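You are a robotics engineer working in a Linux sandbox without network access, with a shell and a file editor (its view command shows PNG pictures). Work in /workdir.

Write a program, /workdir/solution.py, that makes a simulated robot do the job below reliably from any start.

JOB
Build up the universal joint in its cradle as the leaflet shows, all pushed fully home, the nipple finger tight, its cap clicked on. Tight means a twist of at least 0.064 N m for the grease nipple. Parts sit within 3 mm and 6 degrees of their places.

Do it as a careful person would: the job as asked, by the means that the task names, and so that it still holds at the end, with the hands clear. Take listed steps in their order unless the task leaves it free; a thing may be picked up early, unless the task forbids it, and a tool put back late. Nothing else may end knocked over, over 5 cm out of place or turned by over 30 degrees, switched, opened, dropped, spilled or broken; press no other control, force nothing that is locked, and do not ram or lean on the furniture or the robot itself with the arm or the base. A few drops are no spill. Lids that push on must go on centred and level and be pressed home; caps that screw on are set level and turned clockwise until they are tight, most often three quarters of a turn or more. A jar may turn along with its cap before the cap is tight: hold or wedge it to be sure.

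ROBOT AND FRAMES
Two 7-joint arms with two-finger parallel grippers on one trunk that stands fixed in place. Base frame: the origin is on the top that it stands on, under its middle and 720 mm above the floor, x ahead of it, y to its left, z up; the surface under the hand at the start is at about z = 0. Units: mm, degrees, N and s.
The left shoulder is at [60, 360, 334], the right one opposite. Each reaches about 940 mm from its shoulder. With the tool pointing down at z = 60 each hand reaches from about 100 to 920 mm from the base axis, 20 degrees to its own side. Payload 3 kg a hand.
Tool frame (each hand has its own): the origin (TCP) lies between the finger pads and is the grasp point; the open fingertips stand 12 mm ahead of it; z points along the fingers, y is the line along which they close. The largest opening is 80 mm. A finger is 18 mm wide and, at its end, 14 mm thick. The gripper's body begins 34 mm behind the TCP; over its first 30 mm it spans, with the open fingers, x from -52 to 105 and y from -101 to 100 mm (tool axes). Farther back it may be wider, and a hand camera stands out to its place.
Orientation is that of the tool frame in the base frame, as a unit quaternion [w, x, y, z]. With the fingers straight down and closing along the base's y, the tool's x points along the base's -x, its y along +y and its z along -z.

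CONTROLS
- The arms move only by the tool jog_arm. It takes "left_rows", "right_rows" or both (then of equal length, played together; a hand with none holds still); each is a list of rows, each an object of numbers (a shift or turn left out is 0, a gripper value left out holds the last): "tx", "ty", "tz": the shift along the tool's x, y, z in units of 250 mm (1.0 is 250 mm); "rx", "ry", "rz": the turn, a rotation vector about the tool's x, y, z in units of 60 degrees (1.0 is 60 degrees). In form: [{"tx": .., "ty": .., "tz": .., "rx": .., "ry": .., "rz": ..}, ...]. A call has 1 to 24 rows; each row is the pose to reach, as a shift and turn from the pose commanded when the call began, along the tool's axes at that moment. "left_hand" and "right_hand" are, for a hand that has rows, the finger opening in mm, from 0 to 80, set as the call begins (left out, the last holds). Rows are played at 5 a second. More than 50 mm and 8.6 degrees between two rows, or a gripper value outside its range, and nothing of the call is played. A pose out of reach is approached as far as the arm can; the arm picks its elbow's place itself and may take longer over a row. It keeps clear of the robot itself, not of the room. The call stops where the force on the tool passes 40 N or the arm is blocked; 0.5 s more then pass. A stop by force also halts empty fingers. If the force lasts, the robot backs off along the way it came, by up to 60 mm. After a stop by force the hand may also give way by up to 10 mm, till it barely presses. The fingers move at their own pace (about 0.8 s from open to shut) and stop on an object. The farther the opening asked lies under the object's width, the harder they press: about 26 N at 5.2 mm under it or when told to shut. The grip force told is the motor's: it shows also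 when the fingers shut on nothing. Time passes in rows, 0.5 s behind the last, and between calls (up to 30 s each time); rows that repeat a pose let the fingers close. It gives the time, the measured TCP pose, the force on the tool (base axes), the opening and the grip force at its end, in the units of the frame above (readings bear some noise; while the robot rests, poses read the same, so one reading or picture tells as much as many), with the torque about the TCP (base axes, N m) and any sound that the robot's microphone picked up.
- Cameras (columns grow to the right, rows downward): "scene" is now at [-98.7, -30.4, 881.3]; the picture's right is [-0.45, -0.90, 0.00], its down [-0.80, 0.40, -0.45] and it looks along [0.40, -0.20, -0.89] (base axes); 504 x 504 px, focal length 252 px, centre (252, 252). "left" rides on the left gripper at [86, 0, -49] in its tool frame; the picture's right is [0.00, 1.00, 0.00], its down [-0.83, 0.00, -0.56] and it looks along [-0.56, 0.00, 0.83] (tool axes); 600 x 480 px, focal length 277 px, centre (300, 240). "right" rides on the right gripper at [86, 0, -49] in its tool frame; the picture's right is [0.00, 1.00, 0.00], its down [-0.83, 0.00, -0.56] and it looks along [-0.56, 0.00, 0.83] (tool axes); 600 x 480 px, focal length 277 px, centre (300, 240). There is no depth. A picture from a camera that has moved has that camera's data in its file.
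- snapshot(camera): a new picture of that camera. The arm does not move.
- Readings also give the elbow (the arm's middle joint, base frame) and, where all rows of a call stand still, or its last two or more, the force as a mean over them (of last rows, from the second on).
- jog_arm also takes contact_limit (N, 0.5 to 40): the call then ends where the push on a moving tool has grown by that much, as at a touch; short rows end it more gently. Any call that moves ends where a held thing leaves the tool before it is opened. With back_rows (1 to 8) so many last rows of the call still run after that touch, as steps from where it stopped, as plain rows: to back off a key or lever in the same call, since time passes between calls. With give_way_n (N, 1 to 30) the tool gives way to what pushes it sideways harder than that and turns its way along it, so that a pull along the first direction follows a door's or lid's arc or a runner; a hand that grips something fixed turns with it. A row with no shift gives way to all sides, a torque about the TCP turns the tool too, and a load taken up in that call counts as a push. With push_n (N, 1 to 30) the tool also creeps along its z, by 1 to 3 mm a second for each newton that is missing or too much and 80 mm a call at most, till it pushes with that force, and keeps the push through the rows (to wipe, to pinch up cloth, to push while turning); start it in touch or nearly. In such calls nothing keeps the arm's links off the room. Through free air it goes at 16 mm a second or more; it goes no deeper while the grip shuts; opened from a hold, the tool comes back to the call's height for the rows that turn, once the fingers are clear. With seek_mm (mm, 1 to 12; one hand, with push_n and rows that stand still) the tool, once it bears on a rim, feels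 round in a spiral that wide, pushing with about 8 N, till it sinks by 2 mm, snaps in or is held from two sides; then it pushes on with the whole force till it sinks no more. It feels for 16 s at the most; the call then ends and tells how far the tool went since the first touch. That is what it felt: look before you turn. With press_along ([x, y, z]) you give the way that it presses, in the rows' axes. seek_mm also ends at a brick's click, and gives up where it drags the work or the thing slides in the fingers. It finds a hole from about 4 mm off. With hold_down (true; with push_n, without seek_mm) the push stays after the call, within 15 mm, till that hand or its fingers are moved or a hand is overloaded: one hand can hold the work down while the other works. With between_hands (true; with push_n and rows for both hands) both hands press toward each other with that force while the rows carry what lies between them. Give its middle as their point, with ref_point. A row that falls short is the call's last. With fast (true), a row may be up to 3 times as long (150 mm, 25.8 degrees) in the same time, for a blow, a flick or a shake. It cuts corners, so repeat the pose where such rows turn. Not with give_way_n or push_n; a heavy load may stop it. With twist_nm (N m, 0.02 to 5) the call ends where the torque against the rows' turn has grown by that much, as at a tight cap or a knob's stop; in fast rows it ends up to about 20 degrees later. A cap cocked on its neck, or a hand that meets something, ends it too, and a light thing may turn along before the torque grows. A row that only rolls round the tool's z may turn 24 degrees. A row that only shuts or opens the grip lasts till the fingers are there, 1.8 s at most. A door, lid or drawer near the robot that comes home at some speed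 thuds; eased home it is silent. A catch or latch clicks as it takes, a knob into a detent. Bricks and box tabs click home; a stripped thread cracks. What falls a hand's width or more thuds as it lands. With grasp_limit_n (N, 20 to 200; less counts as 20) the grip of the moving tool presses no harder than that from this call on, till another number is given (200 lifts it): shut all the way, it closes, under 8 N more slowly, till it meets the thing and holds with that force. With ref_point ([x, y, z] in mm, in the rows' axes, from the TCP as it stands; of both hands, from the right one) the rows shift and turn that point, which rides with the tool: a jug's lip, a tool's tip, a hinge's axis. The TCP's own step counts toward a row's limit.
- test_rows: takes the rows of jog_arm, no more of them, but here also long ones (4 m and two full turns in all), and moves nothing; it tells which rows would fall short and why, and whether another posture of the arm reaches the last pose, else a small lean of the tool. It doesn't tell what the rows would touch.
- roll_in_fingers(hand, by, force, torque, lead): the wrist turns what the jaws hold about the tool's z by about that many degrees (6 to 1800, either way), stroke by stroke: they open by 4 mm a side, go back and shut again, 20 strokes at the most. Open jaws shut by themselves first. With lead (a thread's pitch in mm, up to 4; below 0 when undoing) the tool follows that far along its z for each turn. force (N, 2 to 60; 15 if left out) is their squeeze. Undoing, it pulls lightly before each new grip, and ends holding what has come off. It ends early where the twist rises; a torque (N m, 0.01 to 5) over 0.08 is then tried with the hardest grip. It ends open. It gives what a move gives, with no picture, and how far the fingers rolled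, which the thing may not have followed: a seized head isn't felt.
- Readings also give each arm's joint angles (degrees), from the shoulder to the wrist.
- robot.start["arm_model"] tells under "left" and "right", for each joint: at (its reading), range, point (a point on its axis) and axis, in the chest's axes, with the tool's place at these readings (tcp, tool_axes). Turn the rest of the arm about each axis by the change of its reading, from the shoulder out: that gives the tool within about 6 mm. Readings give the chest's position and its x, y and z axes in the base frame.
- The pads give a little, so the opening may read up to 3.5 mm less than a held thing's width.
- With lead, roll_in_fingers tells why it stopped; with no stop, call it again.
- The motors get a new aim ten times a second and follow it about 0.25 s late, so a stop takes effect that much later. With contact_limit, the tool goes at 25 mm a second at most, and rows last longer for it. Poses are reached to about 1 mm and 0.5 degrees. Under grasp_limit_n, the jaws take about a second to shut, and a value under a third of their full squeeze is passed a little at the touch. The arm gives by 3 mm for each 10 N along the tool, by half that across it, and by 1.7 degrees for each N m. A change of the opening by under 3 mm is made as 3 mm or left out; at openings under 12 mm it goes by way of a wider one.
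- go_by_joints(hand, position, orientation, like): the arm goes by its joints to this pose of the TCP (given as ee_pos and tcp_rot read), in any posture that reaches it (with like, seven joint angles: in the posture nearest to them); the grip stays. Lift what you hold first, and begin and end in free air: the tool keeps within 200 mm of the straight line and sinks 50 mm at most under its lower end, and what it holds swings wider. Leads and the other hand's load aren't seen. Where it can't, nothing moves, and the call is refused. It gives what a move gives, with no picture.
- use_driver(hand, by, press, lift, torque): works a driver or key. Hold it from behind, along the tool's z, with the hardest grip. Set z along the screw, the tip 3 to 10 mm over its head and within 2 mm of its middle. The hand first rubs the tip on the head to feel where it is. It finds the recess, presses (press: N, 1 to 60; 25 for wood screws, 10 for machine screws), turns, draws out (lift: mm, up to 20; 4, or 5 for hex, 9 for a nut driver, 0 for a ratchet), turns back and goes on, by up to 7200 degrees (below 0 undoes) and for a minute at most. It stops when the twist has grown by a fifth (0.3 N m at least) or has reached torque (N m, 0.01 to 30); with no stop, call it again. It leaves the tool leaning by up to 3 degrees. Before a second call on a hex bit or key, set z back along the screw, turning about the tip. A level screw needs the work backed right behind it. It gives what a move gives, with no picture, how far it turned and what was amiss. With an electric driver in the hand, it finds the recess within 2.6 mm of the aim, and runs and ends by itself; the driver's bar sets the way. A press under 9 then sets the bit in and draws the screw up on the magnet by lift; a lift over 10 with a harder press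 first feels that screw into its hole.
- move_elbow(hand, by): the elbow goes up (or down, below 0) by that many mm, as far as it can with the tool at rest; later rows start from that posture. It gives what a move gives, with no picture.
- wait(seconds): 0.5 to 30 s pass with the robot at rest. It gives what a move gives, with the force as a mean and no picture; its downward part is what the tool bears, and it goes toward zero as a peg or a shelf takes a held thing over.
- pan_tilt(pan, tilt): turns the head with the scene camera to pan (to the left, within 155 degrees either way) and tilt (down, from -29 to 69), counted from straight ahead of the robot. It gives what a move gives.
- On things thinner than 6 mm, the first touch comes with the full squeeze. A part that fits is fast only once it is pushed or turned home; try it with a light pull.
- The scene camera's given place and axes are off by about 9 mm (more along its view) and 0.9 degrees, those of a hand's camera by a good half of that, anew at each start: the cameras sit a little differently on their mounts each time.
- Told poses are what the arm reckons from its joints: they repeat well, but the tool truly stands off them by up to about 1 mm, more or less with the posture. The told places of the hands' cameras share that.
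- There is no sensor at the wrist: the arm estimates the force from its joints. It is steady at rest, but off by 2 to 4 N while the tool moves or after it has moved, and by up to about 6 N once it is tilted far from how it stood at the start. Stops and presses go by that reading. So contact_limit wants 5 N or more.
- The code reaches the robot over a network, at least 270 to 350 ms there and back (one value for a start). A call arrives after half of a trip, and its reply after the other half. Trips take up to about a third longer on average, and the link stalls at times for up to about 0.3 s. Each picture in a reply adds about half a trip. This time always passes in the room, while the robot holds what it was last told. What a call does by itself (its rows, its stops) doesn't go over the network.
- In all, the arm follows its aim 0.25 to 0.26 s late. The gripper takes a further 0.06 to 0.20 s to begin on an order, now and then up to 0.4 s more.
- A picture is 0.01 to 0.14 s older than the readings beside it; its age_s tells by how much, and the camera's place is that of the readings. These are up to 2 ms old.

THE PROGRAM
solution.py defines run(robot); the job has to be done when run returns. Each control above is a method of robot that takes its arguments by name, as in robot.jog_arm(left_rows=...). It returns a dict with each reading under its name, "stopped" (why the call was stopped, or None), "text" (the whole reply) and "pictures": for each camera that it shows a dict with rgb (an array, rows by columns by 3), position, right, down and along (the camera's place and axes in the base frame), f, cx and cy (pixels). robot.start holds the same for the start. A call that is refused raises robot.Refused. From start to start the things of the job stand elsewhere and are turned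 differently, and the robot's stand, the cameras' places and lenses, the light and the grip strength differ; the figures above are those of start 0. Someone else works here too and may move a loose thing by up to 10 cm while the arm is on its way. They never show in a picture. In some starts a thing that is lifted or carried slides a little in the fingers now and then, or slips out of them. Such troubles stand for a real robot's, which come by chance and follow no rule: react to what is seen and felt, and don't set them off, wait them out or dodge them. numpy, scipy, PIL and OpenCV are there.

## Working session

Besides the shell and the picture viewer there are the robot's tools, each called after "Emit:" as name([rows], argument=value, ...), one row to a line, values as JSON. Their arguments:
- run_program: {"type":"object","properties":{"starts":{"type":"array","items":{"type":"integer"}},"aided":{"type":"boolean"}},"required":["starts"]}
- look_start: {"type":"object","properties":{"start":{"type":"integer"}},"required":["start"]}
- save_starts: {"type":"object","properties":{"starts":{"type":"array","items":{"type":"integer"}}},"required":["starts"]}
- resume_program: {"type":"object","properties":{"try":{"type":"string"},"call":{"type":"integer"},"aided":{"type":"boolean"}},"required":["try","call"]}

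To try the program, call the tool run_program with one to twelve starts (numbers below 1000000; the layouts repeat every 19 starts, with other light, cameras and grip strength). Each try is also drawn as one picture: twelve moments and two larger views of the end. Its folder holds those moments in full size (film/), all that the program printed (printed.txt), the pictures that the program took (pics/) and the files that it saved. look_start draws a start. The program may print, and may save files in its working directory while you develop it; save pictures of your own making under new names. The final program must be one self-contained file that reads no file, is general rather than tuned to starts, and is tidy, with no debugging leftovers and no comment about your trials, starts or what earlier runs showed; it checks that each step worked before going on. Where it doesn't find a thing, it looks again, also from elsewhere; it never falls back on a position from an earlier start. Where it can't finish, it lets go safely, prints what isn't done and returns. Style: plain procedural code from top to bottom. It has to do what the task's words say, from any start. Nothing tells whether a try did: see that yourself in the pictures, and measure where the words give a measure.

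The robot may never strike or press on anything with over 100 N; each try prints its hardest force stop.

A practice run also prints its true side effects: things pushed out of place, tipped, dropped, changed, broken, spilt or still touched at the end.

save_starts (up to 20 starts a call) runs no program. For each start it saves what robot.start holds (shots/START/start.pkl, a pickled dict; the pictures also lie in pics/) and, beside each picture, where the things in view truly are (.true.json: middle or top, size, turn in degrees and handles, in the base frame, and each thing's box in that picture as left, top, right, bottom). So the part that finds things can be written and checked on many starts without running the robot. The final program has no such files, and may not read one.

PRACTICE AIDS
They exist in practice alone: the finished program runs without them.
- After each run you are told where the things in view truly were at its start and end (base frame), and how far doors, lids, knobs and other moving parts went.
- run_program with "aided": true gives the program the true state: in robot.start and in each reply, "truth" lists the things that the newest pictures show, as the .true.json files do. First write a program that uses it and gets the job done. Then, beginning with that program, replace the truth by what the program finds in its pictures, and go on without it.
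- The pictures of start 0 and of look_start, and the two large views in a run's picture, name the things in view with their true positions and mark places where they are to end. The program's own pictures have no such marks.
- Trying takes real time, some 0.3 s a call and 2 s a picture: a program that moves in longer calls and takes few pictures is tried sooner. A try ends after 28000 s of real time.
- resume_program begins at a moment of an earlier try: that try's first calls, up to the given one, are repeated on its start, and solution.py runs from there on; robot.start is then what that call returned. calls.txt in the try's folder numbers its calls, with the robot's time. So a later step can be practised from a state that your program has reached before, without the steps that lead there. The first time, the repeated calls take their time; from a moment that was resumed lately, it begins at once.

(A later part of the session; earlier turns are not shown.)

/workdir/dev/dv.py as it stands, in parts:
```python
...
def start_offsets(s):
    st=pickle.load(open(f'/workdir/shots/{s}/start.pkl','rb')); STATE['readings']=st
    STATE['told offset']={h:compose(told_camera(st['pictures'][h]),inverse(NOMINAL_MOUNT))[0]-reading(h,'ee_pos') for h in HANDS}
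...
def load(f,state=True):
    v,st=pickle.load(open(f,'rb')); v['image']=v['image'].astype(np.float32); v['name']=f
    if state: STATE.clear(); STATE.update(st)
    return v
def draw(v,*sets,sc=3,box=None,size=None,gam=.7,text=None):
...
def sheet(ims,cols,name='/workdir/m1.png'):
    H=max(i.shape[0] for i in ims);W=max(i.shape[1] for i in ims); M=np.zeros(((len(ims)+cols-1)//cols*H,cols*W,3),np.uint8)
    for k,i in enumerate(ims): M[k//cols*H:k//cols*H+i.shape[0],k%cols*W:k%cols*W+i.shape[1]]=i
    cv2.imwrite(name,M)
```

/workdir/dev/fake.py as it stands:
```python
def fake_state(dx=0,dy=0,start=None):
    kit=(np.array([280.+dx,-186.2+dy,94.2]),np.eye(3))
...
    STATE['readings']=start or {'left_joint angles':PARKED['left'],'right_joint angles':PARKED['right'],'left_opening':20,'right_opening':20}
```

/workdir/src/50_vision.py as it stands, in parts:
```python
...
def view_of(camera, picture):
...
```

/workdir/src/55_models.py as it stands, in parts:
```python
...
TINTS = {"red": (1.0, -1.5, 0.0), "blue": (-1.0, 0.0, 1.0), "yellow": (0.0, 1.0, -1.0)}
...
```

```bash
cd /workdir; for r in 010_start0 011_start0 012_start0 013_start0 014_start0 015_start0; do echo "=== $r"; grep -v EXTRA runs/$r/printed.txt | cut -c1-200 | head -48; done
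```

```text
=== 010_start0
[  0 -10   0 135   0  55   0] 124.2 [536.1, -361.2, 300.0] e [0. 0. 0.] F [1.4, 1.2, 0.0] M [-0.27, 0.14, -0.07] op 80.1 0.1 J [-2, -10, 2, 135, 1, 55, -1]
Traceback (most recent call last):
  File "solution.py", line 120, in run
    assert goq(robot,h,best(h,src+up,R,src+[0,0,160]))
                       ~~~~^^^^^^^^^^^^^^^^^^^^^^^^^^
  File "solution.py", line 111, in best
    H=ik(h,np.array(hover,float),R); return H[np.abs(H-q).sum(1).argmin()]
                                              ~~~~~~~~~~~~~~~~~~~~~~~~~^^
ValueError: attempt to get argmin of an empty sequence
=== 011_start0
   jog left 116.9 [199.7, -185.5, 170.0] F [1.2, -2.2, -1.2] op 25.5 0.1 J [55, 17, 21, 124, -9, 41, 82]   
   goq left 119.4 [435.5, -32.6, 259.2] F [-0.3, -1.2, -1.2] op 25.5 0.0 J [36, 4, 11, 124, -6, 52, 51] [3, 0, -3, 0, 0, 0, 0]  
   goq left 121.1 [540.2, 206.1, 349.8] F [0.1, -3.6, -0.9] op 25.5 0.1 J [12, -8, 6, 125, -3, 63, 21] [1, 0, -1, 0, 0, 0, 0]  
   goq left 123.7 [502.7, 438.5, 432.5] F [0.4, -1.2, -1.4] op 25.5 0.2 J [-10, -20, 0, 125, 0, 75, -10] [0, 0, 0, 0, 0, 0, 0]  
True
{'kind': 'cup', 'centre': array([ 300. , -415.2,   34.2]), 'axis': array([1., 0., 0.]), 'where': 'holder'}
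   goq right 126.4 [515.8, -668.1, 378.6] F [0.8, 3.7, -0.4] op 80.1 0.0 J [-38, -10, 0, 129, 30, 46, -31] [3, 0, -3, 0, 0, 0, 0]  
   goq right 128.2 [617.2, -515.8, 381.2] F [-0.4, 5.0, 1.0] op 80.1 0.0 J [-38, -10, 22, 133, 64, 26, -64] [4, 0, -3, 0, 0, -1, 0]  
   goq right 130.1 [612.9, -378.6, 333.0] F [1.2, 3.2, 0.5] op 80.1 0.1 J [-40, -10, 45, 137, 100, 8, -98] [2, 0, -2, 0, 1, -1, -1]  
   goq right 132.5 [484.2, -446.9, 175.0] F [-0.3, 2.3, -1.0] op 80.1 0.1 J [-44, 1, 44, 147, 120, -6, -122] [8, -1, -7, 1, -4, 0, 5]  
   goq right 134.2 [300.7, -414.8, 93.4] F [1.0, 0.9, 0.9] op 80.1 0.0 J [-63, 13, 59, 155, 148, -22, -154] [-3, 1, 3, 0, -2, 0, 2]  
   jog right 136.8 [300.8, -414.9, 93.2] F [1.1, 1.0, 0.8] op 50.0 0.0 J [-63, 14, 59, 154, 148, -22, -154]   
   jog right 140.5 [299.6, -415.6, 37.6] F [2.0, 0.9, 0.7] op 50.0 0.1 J [-30, 18, 31, 158, 126, -11, -126]   
   jog right 143.3 [299.9, -415.0, 37.9] F [1.9, 1.4, 0.7] op 37.4 25.8 J [-29, 18, 30, 158, 126, -12, -126]   
[]
   jog right 145.6 [299.9, -415.0, 92.9] F [1.9, 1.7, -1.2] op 37.4 26.3 J [-64, 14, 61, 155, 145, -22, -151]   
   goq right 148.0 [392.7, -472.8, 126.1] F [-0.8, 2.6, -1.1] op 37.4 26.2 J [-59, 8, 62, 157, 101, -22, -119] [2, 0, -2, 0, 0, 0, 0]  
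   goq right 150.9 [499.4, -418.6, 180.5] F [0.0, 1.8, -2.1] op 37.4 26.1 J [-59, 4, 67, 160, 56, -22, -87] [0, 0, 0, 0, -1, 0, 1]  
   goq right 152.9 [530.1, -277.7, 211.0] F [0.8, 2.4, -1.1] op 37.4 25.8 J [-57, -2, 71, 162, 10, -22, -55] [0, -1, 0, 0, -2, 0, 2]  
   goq right 154.9 [468.3, -115.9, 216.0] F [2.2, 3.4, -1.5] op 37.4 26.7 J [-42, -3, 64, 161, -29, -23, -38] [8, 1, -8, 0, 1, 0, -1]  
   goq right 157.0 [331.2, -42.0, 188.7] F [0.7, 2.0, -1.8] op 37.4 25.5 J [-36, -5, 65, 160, -72, -23, -18] [7, 1, -7, 0, 0, 1, -1]  
   goq right 159.0 [214.8, -85.0, 149.2] F [0.4, 1.7, -0.9] op 37.4 25.9 J [-35, -8, 72, 159, -116, -26, 4] [0, 0, 0, 0, 0, 0, 1]  
   goq right 161.0 [196.4, -186.8, 133.4] F [1.8, 1.4, -0.9] op 37.4 25.9 J [-30, -11, 73, 159, -155, -27, 20] [-1, -1, 0, 0, 2, 0, -3]  
   jog right 163.5 [195.3, -185.6, 98.2] F [1.4, 1.7, -0.7] op 37.4 25.8 J [-64, -11, 105, 160, -148, -21, 12]   
[]
   jog right 166.0 [201.7, -185.4, 98.4] F [1.3, 1.3, -0.8] op 37.4 26.5 J [-66, -12, 106, 159, -147, -21, 10]   
      s 78 []
   jog right 167.7 [204.3, -185.9, 98.6] F [0.8, 1.9, -0.7] op 37.4 26.0 J [-67, -12, 106, 159, -147, -21, 9]   
      s 75 []
   jog right 169.3 [207.5, -185.8, 98.2] F [1.1, 1.2, -0.8] op 37.4 25.9 J [-68, -12, 107, 158, -146, -21, 8]   
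      s 72 []
   jog right 171.4 [211.7, -185.4, 98.1] F [0.8, 0.7, -1.0] op 37.4 26.2 J [-70, -12, 108, 158, -146, -22, 6]   
      s 68 []
   jog right 173.1 [215.6, -186.0, 97.7] F [1.0, 0.6, -1.0] op 37.4 25.6 J [-71, -13, 109, 158, -145, -22, 5]   
      s 64 []
   jog right 174.7 [219.6, -186.3, 98.1] F [0.7, 1.3, -2.2] op 37.4 25.9 J [-72, -13, 109, 157, -145, -22, 4]   
      s 60 []
   jog right 176.7 [221.5, -186.0, 98.1] F [1.2, 0.7, -1.2] op 37.4 25.9 J [-73, -14, 110, 157, -144, -22, 3]   
      s 58 []
   jog right 178.1 [223.4, -185.5, 98.3] F [1.4, 0.6, -2.1] op 37.4 25.7 J [-74, -14, 110, 157, -144, -22, 3]   
      s 56 []
   jog right 179.8 [224.3, -186.1, 97.9] F [1.4, 1.1, -1.0] op 37.4 25.9 J [-74, -14, 110, 157, -144, -22, 2]   
      s 55 []
   jog right 181.1 [225.2, -185.7, 98.1] F [-0.9, 0.2, -2.2] op 37.4 26.1 J [-74, -14, 110, 156, -144, -23, 2]   
      s 54 []
   jog right 182.8 [225.3, -185.9, 98.0] F [-2.9, 1.4, 0.3] op 37.4 26.5 J [-74, -14, 110, 157, -144, -23, 2]   
      s 53 []
   jog right 184.1 [225.4, -185.8, 97.9] F [-7.1, 0.9, 0.6] op 37.4 25.6 J [-75, -14, 110, 156, -144, -23, 2]   
=== 012_start0
{'kind': 'nipple', 'centre': array([ 385. , -336.2,   33.2]), 'axis': array([0., 0., 1.]), 'where': 'holder'}
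0.9379683360039623
   jog left 216.2 [385.0, -335.7, 96.6] F [0.9, -2.0, -0.4] op 30.4 0.1 J [63, 57, 4, 65, -3, 58, -24]   
   jog left 220.0 [386.5, -337.6, 42.3] F [1.2, -2.6, 0.0] op 30.4 0.0 J [63, 64, 4, 61, -4, 55, -24]   
   jog left 222.9 [386.4, -337.8, 42.1] F [0.5, -2.2, -0.3] op 14.3 25.9 J [63, 64, 4, 61, -4, 55, -24]   
dict_keys(['stopped', 'text', 'taken', 'truth', 'pictures']) []
   jog left 225.2 [386.7, -337.7, 96.9] F [0.3, -2.8, -1.2] op 14.3 26.2 J [62, 58, 4, 64, -4, 59, -24]   
   goq left 227.8 [478.0, -294.4, 412.1] F [-0.7, -1.0, -0.3] op 14.3 25.6 J [54, 23, 5, 87, -5, 37, -27] [-2, 0, 2, 0, -2, 0, 1]  
   goq left 229.7 [279.9, -185.6, 172.7] F [0.9, -1.8, -1.3] op 14.3 26.1 J [63, 19, 6, 119, -3, 43, -20] [-4, 0, 4, 0, -2, 0, 1]  
   jog left 232.2 [280.7, -186.5, 135.8] F [0.3, -1.0, -0.2] op 14.3 25.8 J [65, 23, 3, 119, -2, 38, -20]   
   jog left 234.1 [280.8, -186.6, 133.2] F [0.6, 0.0, -0.7] op 14.3 25.8 J [65, 23, 3, 119, -2, 38, -20]   
   jog left 235.3 [280.7, -186.7, 132.4] F [0.8, -2.8, 0.8] op 14.3 26.4 J [65, 23, 3, 119, -2, 38, -20]   
   jog left 236.6 [280.8, -187.0, 131.1] F [2.1, -3.1, -2.1] op 14.3 26.1 J [65, 24, 3, 119, -2, 38, -20]   
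   jog left 237.8 [280.9, -187.1, 131.0] F [1.9, -2.2, 0.0] op 14.3 25.8 J [65, 24, 3, 119, -2, 38, -20]   
   jog left 239.1 [280.9, -187.1, 131.0] F [1.5, -0.7, 2.8] op 14.3 26.4 J [65, 24, 3, 119, -2, 38, -20]   
   jog left 240.3 [280.9, -187.1, 131.0] F [0.9, 0.3, 5.2] op 14.3 26.1 J [65, 24, 3, 119, -2, 38, -20]   
   roll left 280.6 [280.9, -186.6, 129.3] F [-0.2, -1.8, -0.8] op 24.1 0.0 J [18, 37, 52, 116, -42, 47, -175]  {'fingers rolled': 720.0, 'strokes': 5} 
t: 280.6
left_ee_pos: [280.9, -186.6, 129.3]
left_tcp_rot: [0.004, -0.704, 0.71, -0.002]
left_wrist_force: [-0.2, -1.8, -0.8]
left_mean force: [0.07, -1.36, -1.18]
left_moment: [0.27, -0.18, -0.2]
left_opening: 24.1
left_grip_force: 0.0
left_joint angles: [18.4, 37.1, 51.9, 116.4, -41.5, 46.7, -175.4]
left_elbow: [259.0, 225.1, 555.1]
right_ee_pos: [288.0, -299.2, 645.8]
right_tcp_rot: [0.0, -0.13, 0.992, 0.001]
right_wrist_force: [1.1, 0.8, 0.4]
right_mean force: [1.14, 0.75, 0.4]
right_moment: [-0.3, 0.19, -0.11]
right_opening: 50.4
right_grip_force: 0.0
right_joint angles: [14.5, -45.0, 0.1, 110.0, 0.2, 115.0, -0.2]
right_elbow: [-100.0, -401.0, 616.1]
chest position: [-0.1, -0.0, 333.9]
chest axes: [[1.0, 0.0, 0.0], [0.0, 1.0, 0.0], [0.0, 0.0, 1.0]]
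head pan, tilt: [-26.4, 63.4]
fingers rolled: 720.0
strokes: 5
   roll left 325.5 [280.4, -186.4, 127.0] F [0.1, -0.8, -1.6] op 24.1 0.1 J [24, 33, 45, 117, -36, 44, -117]  {'fingers rolled': 512.0, 'strokes': 5} the twist at the wrist rose to the torque asked fo
t: 325.5
left_ee_pos: [280.4, -186.4, 127.0]
left_tcp_rot: [-0.005, 0.969, -0.247, 0.006]
left_wrist_force: [0.1, -0.8, -1.6]
left_mean force: [-0.12, -0.72, -1.68]
left_moment: [0.21, -0.03, 0.01]
=== 013_start0
0.8787125368029512
   jog right 363.2 [425.7, -433.9, 84.9] F [0.2, -0.4, 0.2] op 30.4 0.1 J [-5, 12, -5, 144, -4, 49, -7]   
   jog right 366.9 [425.4, -434.0, 29.9] F [0.1, 0.9, 3.0] op 30.4 0.1 J [-5, 21, -5, 142, -4, 42, -6]   
   jog right 369.6 [425.7, -433.8, 29.9] F [0.4, 1.2, 4.4] op 12.9 26.2 J [-5, 21, -4, 142, -4, 42, -6]   
[]
   jog right 372.0 [425.1, -434.2, 83.6] F [-0.7, -0.6, -0.8] op 12.9 25.7 J [-5, 12, -5, 144, -4, 49, -6]   
0.7327950700189679
   jog right 381.2 [282.9, -184.4, 148.1] F [-0.2, -2.0, 0.9] op 12.9 26.3 J [112, -42, -80, 156, -42, 71, 33]   
   jog right 382.5 [283.4, -183.6, 147.8] F [-0.4, -2.1, 0.3] op 12.9 26.2 J [112, -42, -80, 156, -42, 71, 33]   
   jog right 383.7 [283.0, -183.4, 147.8] F [-0.3, -1.9, 0.1] op 12.9 25.8 J [112, -42, -81, 156, -42, 71, 33]   
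   jog right 385.7 [283.0, -183.4, 146.1] F [-0.2, -1.7, 0.2] op 12.9 25.8 J [112, -42, -81, 156, -42, 71, 33]   
   jog right 386.9 [283.1, -183.3, 145.0] F [0.0, -1.6, 0.3] op 12.9 26.4 J [113, -42, -81, 156, -42, 70, 33]   
   jog right 388.1 [282.9, -183.4, 144.1] F [-0.1, -1.6, -0.2] op 12.9 25.9 J [113, -42, -82, 156, -42, 70, 33]   
   jog right 389.4 [282.9, -183.4, 143.1] F [-0.2, -1.5, -0.3] op 12.9 25.6 J [113, -42, -82, 156, -42, 70, 33]   
   jog right 390.6 [283.0, -183.4, 142.1] F [-0.3, -1.7, -0.3] op 12.9 26.1 J [113, -42, -82, 156, -42, 70, 33]   
   jog right 391.8 [282.9, -183.4, 141.0] F [-0.5, -1.6, -0.7] op 12.9 26.2 J [113, -42, -82, 156, -42, 70, 33]   
   jog right 393.1 [283.2, -183.4, 139.9] F [-0.5, -1.7, -0.2] op 12.9 25.9 J [114, -42, -82, 156, -42, 69, 33]   
   jog right 394.3 [282.8, -183.4, 138.9] F [-0.4, -1.7, 0.1] op 12.9 26.0 J [114, -42, -83, 156, -42, 69, 33]   
   jog right 395.5 [282.9, -183.5, 137.7] F [0.0, -2.0, 0.0] op 12.9 26.3 J [114, -41, -83, 156, -42, 69, 33]   
   jog right 396.8 [282.8, -183.4, 136.8] F [-0.1, -1.5, 0.3] op 12.9 26.1 J [114, -41, -83, 156, -42, 69, 33]   
   jog right 398.0 [283.0, -183.6, 136.2] F [-0.2, -1.6, 1.9] op 12.9 25.8 J [114, -41, -84, 156, -42, 69, 33]   
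   jog right 399.2 [283.0, -183.5, 136.1] F [-0.5, -2.0, 3.9] op 12.9 25.3 J [114, -41, -84, 156, -42, 69, 33]   
   jog right 400.5 [283.2, -183.5, 136.0] F [-1.1, -2.6, 7.7] op 12.9 26.2 J [114, -41, -84, 156, -42, 69, 33]   
   jog right 401.7 [283.0, -183.8, 135.1] F [-1.5, -1.4, 8.2] op 12.9 26.5 J [114, -41, -84, 156, -43, 68, 33]  {'heard': 'snap'} 
   jog right 403.0 [283.1, -183.6, 135.0] F [-2.5, -3.7, 12.1] op 12.9 26.3 J [114, -41, -84, 156, -42, 68, 33]   
   jog right 404.2 [283.2, -183.6, 134.8] F [-2.4, -4.4, 15.4] op 12.9 26.3 J [114, -41, -84, 156, -42, 68, 33]   
   jog right 405.4 [283.1, -183.5, 134.1] F [0.4, -3.7, 15.0] op 12.9 25.8 J [115, -41, -84, 156, -43, 68, 33]   
   jog right 406.7 [283.2, -183.5, 133.8] F [0.1, -4.4, 17.9] op 12.9 25.9 J [115, -41, -84, 156, -43, 68, 33]   
   jog right 407.9 [283.4, -183.0, 133.2] F [-0.3, -5.2, 21.0] op 12.9 26.2 J [115, -41, -84, 156, -43, 68, 33]   
   jog right 409.1 [283.5, -183.0, 133.1] F [-0.4, -5.7, 22.2] op 12.9 26.4 J [115, -41, -84, 156, -43, 68, 33]   
   jog right 412.1 [283.5, -183.0, 133.0] F [-0.5, -0.9, 0.1] op 29.7 0.0 J [115, -41, -84, 156, -43, 68, 33]   
   jog right 413.5 [282.2, -184.3, 167.1] F [-0.8, -0.2, -0.6] op 29.7 0.2 J [109, -44, -76, 156, -40, 74, 32]   
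=== 014_start0
   jog right 188.3 [225.8, -185.8, 97.9] F [-12.8, 0.6, 0.8] op 37.4 25.6 J [-76, -14, 111, 156, -143, -23, 1]   
   jog right 189.5 [225.8, -185.9, 98.2] F [-8.3, 1.9, -3.4] op 37.4 25.8 J [-75, -14, 111, 156, -144, -23, 1]   
   jog right 190.7 [225.8, -185.9, 98.1] F [-6.5, 0.5, -0.6] op 37.4 25.4 J [-75, -14, 110, 156, -144, -23, 2]   
   jog right 192.0 [225.8, -185.6, 97.9] F [-3.2, -0.5, -1.0] op 37.4 25.7 J [-75, -14, 110, 156, -143, -23, 2]   
   jog right 193.4 [224.3, -185.9, 97.8] F [1.6, 0.4, -1.6] op 37.4 26.1 J [-74, -14, 110, 157, -144, -22, 2]   
   jog right 195.0 [221.8, -186.0, 97.8] F [1.7, 0.7, -2.0] op 37.4 26.1 J [-73, -14, 109, 157, -144, -22, 3]   
   goq left 197.3 [618.9, 302.4, 429.4] F [1.1, 1.3, -1.2] op 25.5 0.1 J [5, -10, 1, 120, -1, 52, -25] [-1, 0, 1, 0, 0, 0, 0]  
   goq left 199.0 [668.9, 115.5, 430.9] F [1.0, 0.7, -1.3] op 25.5 0.2 J [13, 1, 9, 116, -3, 30, -41] [-8, 0, 8, 0, 0, 0, 0]  
   goq left 201.0 [410.3, 2.9, 114.7] F [1.3, -1.0, 0.3] op 25.5 0.2 J [43, 14, 2, 138, -2, 28, -43] [-1, 0, 1, 0, -1, 0, 1]  
   jog left 203.3 [410.2, 2.7, 114.7] F [1.0, -1.3, 0.2] op 0.0 18.4 J [43, 14, 2, 138, -1, 28, -43]   
   jog left 205.9 [409.6, 2.9, 35.0] F [-0.9, -1.2, 0.2] op 0.0 17.9 J [43, 26, 2, 136, -3, 18, -42]   
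   hold left 209.8 [409.6, 2.9, 27.4] F [-6.2, 5.1, 25.6] op 0.0 17.9 J [43, 28, 2, 135, -3, 17, -42]   
   jog right 211.4 [225.4, -186.0, 98.1] F [1.0, 0.9, -1.9] op 37.4 26.0 J [-74, -14, 110, 157, -144, -23, 2]   
      left [-6.2  4.8 25.6] [409.6   2.9  27.4]
   jog right 212.6 [225.6, -185.8, 98.0] F [-2.2, -0.1, -1.1] op 37.4 26.1 J [-75, -14, 110, 157, -143, -23, 1]   
      left [-5.8  4.8 25.6] [409.6   2.8  27.4]
   jog right 213.9 [225.7, -185.8, 98.0] F [-5.7, 0.9, -0.5] op 37.4 26.1 J [-75, -14, 110, 156, -143, -23, 1]   
      left [-5.9  4.5 25.6] [409.7   2.8  27.4]
   jog right 215.1 [225.7, -185.8, 98.0] F [-5.5, 0.7, -0.7] op 37.4 26.3 J [-75, -14, 110, 156, -143, -23, 1]   
      left [-5.8  4.5 25.7] [409.7   2.8  27.4]
   jog right 216.3 [225.8, -185.8, 98.0] F [-9.8, -0.5, 0.1] op 37.4 25.9 J [-75, -14, 110, 156, -143, -23, 1]   
      left [-5.6  4.5 25.3] [409.8   2.8  27.4]
   jog right 217.6 [225.9, -185.9, 98.2] F [-11.6, 1.5, -4.2] op 37.4 26.5 J [-75, -14, 110, 156, -143, -23, 1]   
      left [-5.4  4.5 25.5] [409.8   2.8  27.4]
   jog right 218.8 [226.6, -186.0, 98.1] F [-14.4, 0.2, -0.9] op 37.4 25.7 J [-76, -14, 111, 156, -143, -23, 0]   
      left [-5.3  4.5 25.2] [409.9   2.7  27.4]
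   jog right 220.1 [227.0, -186.0, 98.0] F [-14.9, 0.2, -0.6] op 37.4 26.2 J [-76, -15, 111, 156, -143, -24, 0]   
      left [-5.4  4.3 25.4] [409.9   2.7  27.4]
   jog right 221.3 [229.0, -186.2, 98.2] F [-12.6, 1.6, -3.0] op 37.4 25.3 J [-76, -15, 111, 156, -143, -24, 0]   
      left [-5.   4.2 25.1] [410.    2.7  27.4]
   jog right 222.5 [229.4, -186.3, 98.1] F [-14.6, 0.2, -0.4] op 37.4 26.3 J [-76, -15, 111, 156, -142, -24, 0]   
      left [-4.8  4.1 25.2] [410.    2.7  27.4]
   jog right 223.8 [230.2, -186.3, 98.1] F [-14.5, 1.6, -0.5] op 37.4 26.4 J [-77, -15, 111, 156, -142, -24, -1]   
      left [-4.8  4.2 25.1] [410.1   2.7  27.4]
   jog right 225.0 [230.4, -186.3, 98.0] F [-14.5, 0.4, -0.4] op 37.4 25.9 J [-77, -15, 111, 156, -142, -24, -1]   
      left [-4.8  4.1 25.4] [410.1   2.7  27.4]
   jog right 226.2 [232.5, -186.2, 98.1] F [-13.9, 0.5, 0.3] op 37.4 25.9 J [-78, -15, 111, 156, -142, -24, -1]   
      left [-4.6  4.  25. ] [410.4   2.6  27.6]
   jog right 227.5 [233.9, -186.3, 97.9] F [-13.8, 0.5, 0.4] op 37.4 25.9 J [-78, -15, 112, 156, -142, -24, -2]   
      left [-4.5  4.2 25. ] [410.4   2.6  27.6]
   jog right 228.7 [235.1, -186.2, 97.9] F [-13.4, 0.2, 0.2] op 37.4 26.1 J [-78, -15, 112, 155, -142, -24, -2]   
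      left [-4.3  3.8 24.6] [410.5   2.6  27.6]
   jog right 230.0 [236.4, -186.3, 97.8] F [-12.9, -0.1, 0.3] op 37.4 25.6 J [-79, -16, 112, 155, -142, -24, -2]   
      left [-4.1  3.8 24.8] [410.5   2.6  27.6]
   jog right 231.2 [237.7, -186.1, 98.1] F [-12.8, -0.9, 0.1] op 37.4 25.9 J [-79, -16, 112, 155, -142, -24, -2]   
      left [-4.2  3.8 24.7] [410.5   2.6  27.6]
   jog right 232.4 [237.7, -186.0, 98.1] F [-12.7, -0.7, 0.1] op 37.4 26.1 J [-79, -16, 112, 155, -142, -24, -2]   
      left [-4.   3.9 24.8] [410.6   2.6  27.6]
=== 015_start0
   jog right 245.0 [236.6, -186.3, 98.3] F [0.4, 0.1, -0.5] op 50.4 0.0 J [-77, -15, 111, 156, -142, -24, -1]   
   jog right 246.8 [187.8, -186.6, 97.9] F [1.9, 0.5, 0.0] op 50.4 0.0 J [-58, -11, 100, 161, -146, -20, 10]   
   jog right 249.4 [188.0, -186.6, 98.0] F [1.8, 0.5, 0.1] op 0.0 20.6 J [-58, -11, 100, 161, -146, -20, 10]   
   jog right 252.0 [196.5, -185.6, 98.4] F [1.5, 0.6, -0.6] op 0.0 20.4 J [-62, -12, 102, 160, -145, -21, 8]   
   jog right 253.4 [199.3, -186.2, 98.3] F [1.2, 0.4, -0.5] op 0.0 20.7 J [-62, -12, 103, 160, -145, -21, 7]   
   jog right 254.8 [200.4, -185.5, 98.4] F [0.9, 0.6, -0.2] op 0.0 20.5 J [-63, -12, 103, 160, -145, -21, 7]   
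   jog right 256.3 [202.8, -185.6, 98.4] F [1.2, 0.8, -0.1] op 0.0 20.8 J [-64, -13, 103, 159, -144, -22, 6]   
   jog right 257.7 [203.3, -185.4, 97.6] F [-3.6, 0.3, 2.5] op 0.0 20.3 J [-65, -13, 104, 159, -144, -22, 5]   
   jog right 258.9 [203.4, -185.5, 97.6] F [-6.4, 1.0, 2.5] op 0.0 20.7 J [-65, -13, 104, 159, -144, -22, 5]   
   jog right 260.2 [203.5, -185.6, 97.7] F [-9.8, 2.5, 3.2] op 0.0 20.6 J [-65, -13, 104, 159, -144, -22, 5]   
   jog right 261.4 [203.6, -185.5, 97.7] F [-14.2, 1.8, 4.3] op 0.0 20.6 J [-65, -13, 104, 159, -144, -22, 5]   
   jog right 262.7 [203.7, -185.5, 97.7] F [-17.7, 3.1, 4.9] op 0.0 20.5 J [-65, -13, 104, 159, -144, -22, 5]   
   jog right 263.9 [204.0, -185.6, 97.8] F [-22.5, 2.1, 6.0] op 0.0 20.7 J [-65, -13, 104, 159, -144, -22, 5]   
   jog right 265.7 [210.1, -187.8, 97.8] F [-22.0, -2.1, 5.0] op 0.0 20.0 J [-69, -12, 107, 158, -146, -22, 6]   
   jog right 267.0 [210.1, -187.7, 97.8] F [-25.7, -3.7, 6.2] op 0.0 20.3 J [-69, -13, 107, 158, -146, -22, 6]   
   jog right 268.2 [210.3, -187.7, 97.8] F [-28.6, -2.5, 6.8] op 0.0 20.7 J [-69, -13, 107, 158, -146, -22, 6]   
   jog right 269.4 [210.4, -187.8, 97.9] F [-31.5, -0.9, 7.1] op 0.0 20.5 J [-69, -13, 107, 158, -146, -22, 6]   
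   jog right 270.8 [213.1, -188.9, 97.7] F [-0.5, 1.2, -0.4] op 0.0 20.8 J [-70, -13, 107, 158, -146, -22, 5]  {'stopped in row 2 (left hand)': 'the force on the tool passed its limit at 40 N (the rea
   jog right 272.2 [213.2, -187.3, 97.6] F [-6.4, -3.1, 2.5] op 0.0 20.1 J [-70, -13, 108, 158, -145, -22, 5]   
   jog right 273.4 [213.3, -187.2, 97.7] F [-12.9, -3.0, 2.8] op 0.0 20.2 J [-70, -13, 108, 158, -145, -22, 5]   
   jog right 274.7 [213.4, -187.2, 97.7] F [-12.9, -3.0, 3.1] op 0.0 19.7 J [-70, -13, 108, 158, -145, -22, 5]   
   jog right 275.9 [213.4, -187.3, 97.7] F [-16.1, -1.9, 4.4] op 0.0 20.5 J [-70, -13, 108, 158, -145, -22, 5]   
   jog right 277.2 [214.9, -186.9, 97.8] F [-17.0, -0.9, 2.6] op 0.0 20.2 J [-70, -14, 108, 158, -145, -22, 4]   
   jog right 278.4 [215.8, -187.2, 97.6] F [-17.1, 0.9, 3.3] op 0.0 20.6 J [-71, -14, 108, 158, -144, -22, 4]   
[ 0.7 -0.7  0.3] [414.4   2.8  27.6]
   jog right 281.4 [190.2, -186.5, 97.7] F [0.9, 1.3, -0.5] op 0.0 20.5 J [-61, -11, 103, 160, -146, -21, 10]   
   jog right 283.6 [189.4, -186.2, 98.0] F [0.4, 1.3, -0.7] op 49.7 0.0 J [-60, -11, 102, 160, -147, -21, 11]   
   jog right 285.2 [223.9, -186.6, 97.9] F [0.0, 0.9, -0.6] op 49.7 0.0 J [-73, -14, 108, 157, -142, -23, 0]   
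   jog right 287.3 [223.2, -187.8, 97.8] F [-2.2, -5.2, 0.8] op 37.4 25.5 J [-73, -15, 108, 157, -142, -23, 0]   
   jog right 288.7 [222.4, -188.0, 97.7] F [0.9, -1.5, -0.6] op 37.4 26.2 J [-73, -14, 108, 157, -142, -23, 0]   
   jog right 290.0 [221.1, -188.1, 97.8] F [1.4, -1.3, -0.3] op 37.4 26.0 J [-72, -14, 108, 157, -142, -23, 1]   
   jog right 291.2 [220.2, -188.0, 97.5] F [1.7, -1.6, -0.2] op 37.4 26.0 J [-72, -14, 108, 158, -143, -23, 1]   
   jog right 292.6 [217.5, -188.1, 97.9] F [0.6, -0.6, -0.3] op 37.4 26.1 J [-71, -14, 107, 158, -143, -23, 1]   
```

```bash
cd /workdir; cat dev/dv.py dev/fake.py dev/show.py dev/t_share.py dev/t_spot.py; ls shots/0 shots/0/pics; python3 - <<'EOF'
import json,glob
for f in sorted(glob.glob('shots/*/pics/*.true.json')):
    d=json.load(open(f))
    L=d if isinstance(d,list) else d.get('things',d)
    for t in L:
        if 'cap' in t['name'] or (f.startswith('shots/0/') and 'scene' in f): print(f,t)
EOF
```

```text
import sys,pickle,glob,time,os
for f in sorted(glob.glob('/workdir/src/[0-8]*.py'))+['/workdir/src/dev_helpers.py','/workdir/dev/fake.py']: exec(compile(open(f).read(),f,'exec'))
np.set_printoptions(precision=2,suppress=True,linewidth=200)
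def old_view(f,h):
    p,r,t=pickle.load(open(f,'rb')); STATE['readings']=r; v=view_of(h,p); v['name']=f; return v
def start_offsets(s):
    st=pickle.load(open(f'/workdir/shots/{s}/start.pkl','rb')); STATE['readings']=st
    STATE['told offset']={h:compose(told_camera(st['pictures'][h]),inverse(NOMINAL_MOUNT))[0]-reading(h,'ee_pos') for h in HANDS}
    STATE['mount']={h:NOMINAL_MOUNT for h in HANDS};STATE['mount']['scene']=(np.zeros(3),np.eye(3)); return st
def load(f,state=True):
    v,st=pickle.load(open(f,'rb')); v['image']=v['image'].astype(np.float32); v['name']=f
    if state: STATE.clear(); STATE.update(st)
    return v
def draw(v,*sets,sc=3,box=None,size=None,gam=.7,text=None):
    im=(255*(np.clip(v['image'],0,255)[:,:,::-1]/255.)**gam).astype(np.uint8)
    U=[project(v,P) for P in sets if len(P)]
    if box is None and size and U:
        c=(U[0].min(0)+U[0].max(0))/2; r=max((U[0].max(0)-U[0].min(0)).max()/2*1.25,25); box=[c[0]-r,c[1]-r,c[0]+r,c[1]+r]
    if box is None: box=[0,0,600,480]
    if size: sc=size/(box[2]-box[0])
    M=np.array([[sc,0,-box[0]*sc],[0,sc,-box[1]*sc]]); im=cv2.warpAffine(im,M,(round((box[2]-box[0])*sc),round((box[3]-box[1])*sc)),flags=cv2.INTER_CUBIC)
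    for u,c in zip(U,((0,255,0),(255,0,255),(255,255,0))):
        for x,y in (u-box[:2])*sc: cv2.circle(im,(int(x*8),int(y*8)),7,c,-1,cv2.LINE_AA,3)
    cv2.putText(im,text or os.path.basename(v.get('name',''))[:-4],(3,12),0,.45,(0,255,255),1)
    return im
def sheet(ims,cols,name='/workdir/m1.png'):
    H=max(i.shape[0] for i in ims);W=max(i.shape[1] for i in ims); M=np.zeros(((len(ims)+cols-1)//cols*H,cols*W,3),np.uint8)
    for k,i in enumerate(ims): M[k//cols*H:k//cols*H+i.shape[0],k%cols*W:k%cols*W+i.shape[1]]=i
    cv2.imwrite(name,M)
def fake_state(dx=0,dy=0,start=None):
    kit=(np.array([280.+dx,-186.2+dy,94.2]),np.eye(3))
    STATE.update(shoulder={'left':np.array([60,360,334.]),'right':np.array([60,-360,334.])},aim={},kit=kit,cross=kit,parts=list_parts())
    STATE['readings']=start or {'left_joint angles':PARKED['left'],'right_joint angles':PARKED['right'],'left_opening':20,'right_opening':20}
# show.py run cols size n1 n2 ... [full] [gam=] : views of a run with what was fitted
import sys,pickle,numpy as np,cv2,glob
run=glob.glob('/workdir/runs/%03d_*'%int(sys.argv[1]))[0]; cols=int(sys.argv[2]); size=int(sys.argv[3])
marks={}
try:
    with open(run+'/marks.pkl','rb') as f:
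        while True:
            n,u=pickle.load(f); marks.setdefault(n,[]).append(u)
except (EOFError,FileNotFoundError): pass
full=False; gam=.75; ims=[]; bare=False; last=False
for a in sys.argv[4:]:
    if a=='full': full=True; continue
    if a=='zoom': full=False; continue
    if a=='bare': bare=True; continue
    if a=='last': last=True; continue
    if a.startswith('gam='): gam=float(a[4:]); continue
    for n in (range(int(a.split('-')[0]),int(a.split('-')[1])+1) if '-' in a else [int(a)]):
        v,_=pickle.load(open(f'{run}/v{n:03d}.pkl','rb')); im=(255*(v['image'][:,:,::-1]/255.)**gam).astype(np.uint8)
        U=marks.get(n,[]); box=np.array([0,0,im.shape[1],im.shape[0]],float)
        if U and not full:
            A=np.vstack(U[-1:] if last else U); c=(A.min(0)+A.max(0))/2; r=max((A.max(0)-A.min(0)).max()/2*1.15,30); box=np.r_[c-r,c+r]
        sc=size/(box[2]-box[0]); M=np.array([[sc,0,-box[0]*sc],[0,sc,-box[1]*sc]])
        im=cv2.warpAffine(im,M,(size,round((box[3]-box[1])*sc)),flags=cv2.INTER_CUBIC if sc>.8 else cv2.INTER_AREA)
        for u,col in zip([] if bare else U,((0,255,0),(255,0,255),(255,255,0),(0,128,255))*3):
            for x,y in (u-box[:2])*sc: cv2.circle(im,(int(x*8),int(y*8)),6,col,-1,cv2.LINE_AA,3)
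        cv2.putText(im,str(n),(3,14),0,.5,(0,255,255),1); ims.append(im)
H=max(i.shape[0] for i in ims);W=max(i.shape[1] for i in ims); M=np.zeros(((len(ims)+cols-1)//cols*H,cols*W,3),np.uint8)
for k,i in enumerate(ims): M[k//cols*H:k//cols*H+i.shape[0],k%cols*W:k%cols*W+i.shape[1]]=i
cv2.imwrite('/workdir/m1.png',M)
exec(open('/workdir/dev/dv.py').read())
for d in ((0,0),(50,0),(0,-50),(50,-50),(0,-100),(50,-100),(0,-150),(28,-140)):
    fake_state(*d); print(d)
    for kind in ('seal','cup'):
        t=time.time(); print(share_out([p for p in STATE['parts'] if p['kind']==kind]).tolist(),time.time()-t)
    n=[p for p in STATE['parts'] if p['kind']=='nipple'][0]
    a=merits('nipple',lambda h,g:pick_options(h,n,g,[n])); b=merits('nipple',lambda h,g:place_options(h,'nipple',Z,g,[n])); print(a,'\n',b)
exec(open('/workdir/dev/dv.py').read())
fake_state()
for s in list(range(22))+[23]:
    st=start_offsets(s); t=time.time(); print(s,end=' '); spot_kit(view_of('scene',st['pictures']['scene']))
print(time.time()-t)
shots/0:
pics
start.pkl

shots/0/pics:
000_left.json
000_left.png
000_left.true.json
000_right.json
000_right.png
000_right.true.json
000_scene.json
000_scene.png
000_scene.true.json
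shots/0/pics/000_left.true.json {'name': 'dust cap', 'centre': [422.0, -434.0, 22.0], 'size': [14.0, 14.0, 14.0], 'yaw': 57.0, 'tilt': 0, 'foot_top_z': [15.0, 29.0]}
shots/0/pics/000_right.true.json {'name': 'dust cap', 'centre': [422.0, -434.0, 22.0], 'size': [14.0, 14.0, 14.0], 'yaw': 57.0, 'tilt': 0, 'foot_top_z': [15.0, 29.0], 'box': [338, 108, 350, 121]}
shots/0/pics/000_scene.true.json {'name': 'dust ring', 'centre': [205.0, -37.0, 33.0], 'size': [36.0, 36.0, 5.0], 'yaw': -90.0, 'tilt': 90, 'foot_top_z': [14.0, 52.0], 'box': [211, 288, 221, 295]}
shots/0/pics/000_scene.true.json {'name': 'rubber seal', 'centre': [205.0, 43.0, 33.0], 'size': [35.0, 35.0, 6.0], 'yaw': -90.0, 'tilt': 90, 'foot_top_z': [14.0, 51.0], 'box': [189, 298, 199, 304]}
shots/0/pics/000_scene.true.json {'name': 'needle cup', 'centre': [215.0, -335.0, 34.0], 'size': [38.0, 38.0, 27.0], 'yaw': -90.0, 'tilt': 90, 'foot_top_z': [14.0, 54.0], 'box': [283, 250, 293, 262]}
shots/0/pics/000_scene.true.json {'name': 'dust ring', 'centre': [263.0, -37.0, 33.0], 'size': [36.0, 36.0, 5.0], 'yaw': -90.0, 'tilt': 90, 'foot_top_z': [14.0, 52.0], 'box': [205, 274, 215, 281]}
shots/0/pics/000_scene.true.json {'name': 'rubber seal', 'centre': [263.0, 43.0, 33.0], 'size': [35.0, 35.0, 6.0], 'yaw': -90.0, 'tilt': 90, 'foot_top_z': [14.0, 51.0], 'box': [184, 283, 194, 290]}
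shots/0/pics/000_scene.true.json {'name': 'dust ring', 'centre': [321.0, -37.0, 33.0], 'size': [36.0, 36.0, 5.0], 'yaw': -90.0, 'tilt': 90, 'foot_top_z': [14.0, 52.0], 'box': [199, 261, 209, 267]}
shots/0/pics/000_scene.true.json {'name': 'rubber seal', 'centre': [321.0, 43.0, 33.0], 'size': [35.0, 35.0, 6.0], 'yaw': -90.0, 'tilt': 90, 'foot_top_z': [14.0, 51.0], 'box': [178, 270, 188, 276]}
shots/0/pics/000_scene.true.json {'name': 'needle cup', 'centre': [300.0, -335.0, 34.0], 'size': [38.0, 38.0, 27.0], 'yaw': -90.0, 'tilt': 90, 'foot_top_z': [14.0, 54.0], 'box': [272, 232, 284, 244]}
shots/0/pics/000_scene.true.json {'name': 'dust ring', 'centre': [379.0, -37.0, 33.0], 'size': [36.0, 36.0, 5.0], 'yaw': -90.0, 'tilt': 90, 'foot_top_z': [14.0, 52.0], 'box': [194, 248, 203, 254]}
shots/0/pics/000_scene.true.json {'name': 'rubber seal', 'centre': [379.0, 43.0, 33.0], 'size': [35.0, 35.0, 6.0], 'yaw': -90.0, 'tilt': 90, 'foot_top_z': [14.0, 51.0], 'box': [173, 256, 183, 263]}
shots/0/pics/000_scene.true.json {'name': 'needle cup', 'centre': [300.0, -415.0, 34.0], 'size': [38.0, 38.0, 27.0], 'yaw': -90.0, 'tilt': 90, 'foot_top_z': [14.0, 54.0], 'box': [290, 225, 302, 236]}
shots/0/pics/000_scene.true.json {'name': 'grease nipple', 'centre': [385.0, -336.0, 33.0], 'size': [17.0, 15.0, 26.0], 'yaw': -90.0, 'tilt': 0, 'foot_top_z': [20.0, 46.0]}
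shots/0/pics/000_scene.true.json {'name': 'dust cap', 'centre': [422.0, -434.0, 22.0], 'size': [14.0, 14.0, 14.0], 'yaw': 57.0, 'tilt': 0, 'foot_top_z': [15.0, 29.0]}
shots/0/pics/000_scene.true.json {'name': 'leaflet', 'centre': [773.0, 29.0, 133.0], 'size': [420.0, 193.0, 265.0], 'yaw': -94.0, 'tilt': 0, 'foot_top_z': [0.0, 265.0], 'box': [71, 116, 207, 220]}
shots/0/pics/000_scene.true.json {'name': 'pebble', 'centre': [605.0, 34.0, 4.0], 'size': [16.0, 14.0, 9.0], 'yaw': -71.0, 'tilt': 0, 'foot_top_z': [0.0, 9.0]}
shots/0/pics/000_scene.true.json {'name': 'pebble', 'centre': [600.0, -27.0, 5.0], 'size': [20.0, 16.0, 10.0], 'yaw': 53.0, 'tilt': 0, 'foot_top_z': [0.0, 10.0]}
shots/10/pics/000_left.true.json {'name': 'dust cap', 'centre': [499.0, -458.0, 7.0], 'size': [14.0, 14.0, 14.0], 'yaw': -71.0, 'tilt': 0, 'foot_top_z': [0.0, 14.0]}
shots/10/pics/000_right.true.json {'name': 'dust cap', 'centre': [499.0, -458.0, 7.0], 'size': [14.0, 14.0, 14.0], 'yaw': -71.0, 'tilt': 0, 'foot_top_z': [0.0, 14.0], 'box': [330, 163, 339, 173]}
shots/10/pics/000_scene.true.json {'name': 'dust cap', 'centre': [499.0, -458.0, 7.0], 'size': [14.0, 14.0, 14.0], 'yaw': -71.0, 'tilt': 0, 'foot_top_z': [0.0, 14.0]}
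shots/15/pics/000_left.true.json {'name': 'dust cap', 'centre': [397.0, -324.0, 22.0], 'size': [14.0, 14.0, 14.0], 'yaw': -99.0, 'tilt': 0, 'foot_top_z': [15.0, 29.0]}
shots/15/pics/000_right.true.json {'name': 'dust cap', 'centre': [397.0, -324.0, 22.0], 'size': [14.0, 14.0, 14.0], 'yaw': -99.0, 'tilt': 0, 'foot_top_z': [15.0, 29.0], 'box': [393, 161, 404, 173]}
shots/15/pics/000_scene.true.json {'name': 'dust cap', 'centre': [397.0, -324.0, 22.0], 'size': [14.0, 14.0, 14.0], 'yaw': -99.0, 'tilt': 0, 'foot_top_z': [15.0, 29.0]}
shots/19/pics/000_left.true.json {'name': 'dust cap', 'centre': [422.0, -434.0, 22.0], 'size': [14.0, 14.0, 14.0], 'yaw': 57.0, 'tilt': 0, 'foot_top_z': [15.0, 29.0]}
shots/19/pics/000_right.true.json {'name': 'dust cap', 'centre': [422.0, -434.0, 22.0], 'size': [14.0, 14.0, 14.0], 'yaw': 57.0, 'tilt': 0, 'foot_top_z': [15.0, 29.0], 'box': [244, 171, 256, 184]}
shots/19/pics/000_scene.true.json {'name': 'dust cap', 'centre': [422.0, -434.0, 22.0], 'size': [14.0, 14.0, 14.0], 'yaw': 57.0, 'tilt': 0, 'foot_top_z': [15.0, 29.0]}
shots/2/pics/000_left.true.json {'name': 'dust cap', 'centre': [340.0, -260.0, 22.0], 'size': [14.0, 14.0, 14.0], 'yaw': 93.0, 'tilt': 0, 'foot_top_z': [15.0, 29.0]}
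shots/2/pics/000_right.true.json {'name': 'dust cap', 'centre': [340.0, -260.0, 22.0], 'size': [14.0, 14.0, 14.0], 'yaw': 93.0, 'tilt': 0, 'foot_top_z': [15.0, 29.0], 'box': [468, 111, 479, 123]}
shots/2/pics/000_scene.true.json {'name': 'dust cap', 'centre': [340.0, -260.0, 22.0], 'size': [14.0, 14.0, 14.0], 'yaw': 93.0, 'tilt': 0, 'foot_top_z': [15.0, 29.0]}
shots/20/pics/000_left.true.json {'name': 'dust cap', 'centre': [462.0, -355.0, 22.0], 'size': [14.0, 14.0, 14.0], 'yaw': -31.0, 'tilt': 0, 'foot_top_z': [15.0, 29.0]}
shots/20/pics/000_right.true.json {'name': 'dust cap', 'centre': [462.0, -355.0, 22.0], 'size': [14.0, 14.0, 14.0], 'yaw': -31.0, 'tilt': 0, 'foot_top_z': [15.0, 29.0], 'box': [329, 189, 339, 201]}
shots/20/pics/000_scene.true.json {'name': 'dust cap', 'centre': [462.0, -355.0, 22.0], 'size': [14.0, 14.0, 14.0], 'yaw': -31.0, 'tilt': 0, 'foot_top_z': [15.0, 29.0]}
shots/7/pics/000_left.true.json {'name': 'dust cap', 'centre': [429.0, -304.0, 22.0], 'size': [14.0, 14.0, 14.0], 'yaw': -139.0, 'tilt': 0, 'foot_top_z': [15.0, 29.0]}
shots/7/pics/000_right.true.json {'name': 'dust cap', 'centre': [429.0, -304.0, 22.0], 'size': [14.0, 14.0, 14.0], 'yaw': -139.0, 'tilt': 0, 'foot_top_z': [15.0, 29.0], 'box': [339, 131, 351, 144]}
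shots/7/pics/000_scene.true.json {'name': 'dust cap', 'centre': [429.0, -304.0, 22.0], 'size': [14.0, 14.0, 14.0], 'yaw': -139.0, 'tilt': 0, 'foot_top_z': [15.0, 29.0]}
shots/9/pics/000_left.true.json {'name': 'dust cap', 'centre': [405.0, -350.0, 22.0], 'size': [14.0, 14.0, 14.0], 'yaw': 155.0, 'tilt': 0, 'foot_top_z': [15.0, 29.0], 'box': [67, 54, 84, 66]}
shots/9/pics/000_right.true.json {'name': 'dust cap', 'centre': [405.0, -350.0, 22.0], 'size': [14.0, 14.0, 14.0], 'yaw': 155.0, 'tilt': 0, 'foot_top_z': [15.0, 29.0], 'box': [416, 75, 430, 88]}
shots/9/pics/000_scene.true.json {'name': 'dust cap', 'centre': [405.0, -350.0, 22.0], 'size': [14.0, 14.0, 14.0], 'yaw': 155.0, 'tilt': 0, 'foot_top_z': [15.0, 29.0]}
```

```bash
cd /workdir; cat > dev/t_cap.py <<'EOF'
exec(open('/workdir/dev/dv.py').read())
fake_state()
ims=[]
for s in (0,3,10,15):
    st=start_offsets(s)
    v=view_of('right',st['pictures']['right']); im=v['image']
    y=(im@np.float32(TINTS['yellow']))/(im.sum(-1)+30)
    ims+= [draw(v,sc=.75,text=str(s)), cv2.resize(cv2.applyColorMap(np.clip(y*600,0,255).astype(np.uint8),cv2.COLORMAP_INFERNO),None,fx=.75,fy=.75)]
sheet(ims,4)
import json
for s in (0,2,7,9,10,15,19,20):
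    st=start_offsets(s)
    d=json.load(open(f'/workdir/shots/{s}/pics/000_right.true.json')); L=d if isinstance(d,list) else d['things']
    b=[t for t in L if 'cap' in t['name']][0]['box']; im=st['pictures']['right']['rgb'].astype(float)
    c=im[(b[1]+b[3])//2-2:(b[1]+b[3])//2+2,(b[0]+b[2])//2-2:(b[0]+b[2])//2+2].mean((0,1)); print(s,c,(c[1]-c[2])/(c.sum()+30))
EOF
python3 dev/t_cap.py
```

```text
0 [231.56 209.    93.69] 0.20436420026583962
2 [116.    96.88  33.  ] 0.23153602174898053
7 [248.81 226.75 111.38] 0.18701246074359235
9 [242.69 229.   130.62] 0.15557971730750222
10 [198.12 181.56  81.81] 0.2029501525940997
15 [195.12 169.81  83.69] 0.17994254374510316
19 [212.75 180.44  58.38] 0.2534717715768981
20 [178.88 145.    55.  ] 0.22011617242433507
```

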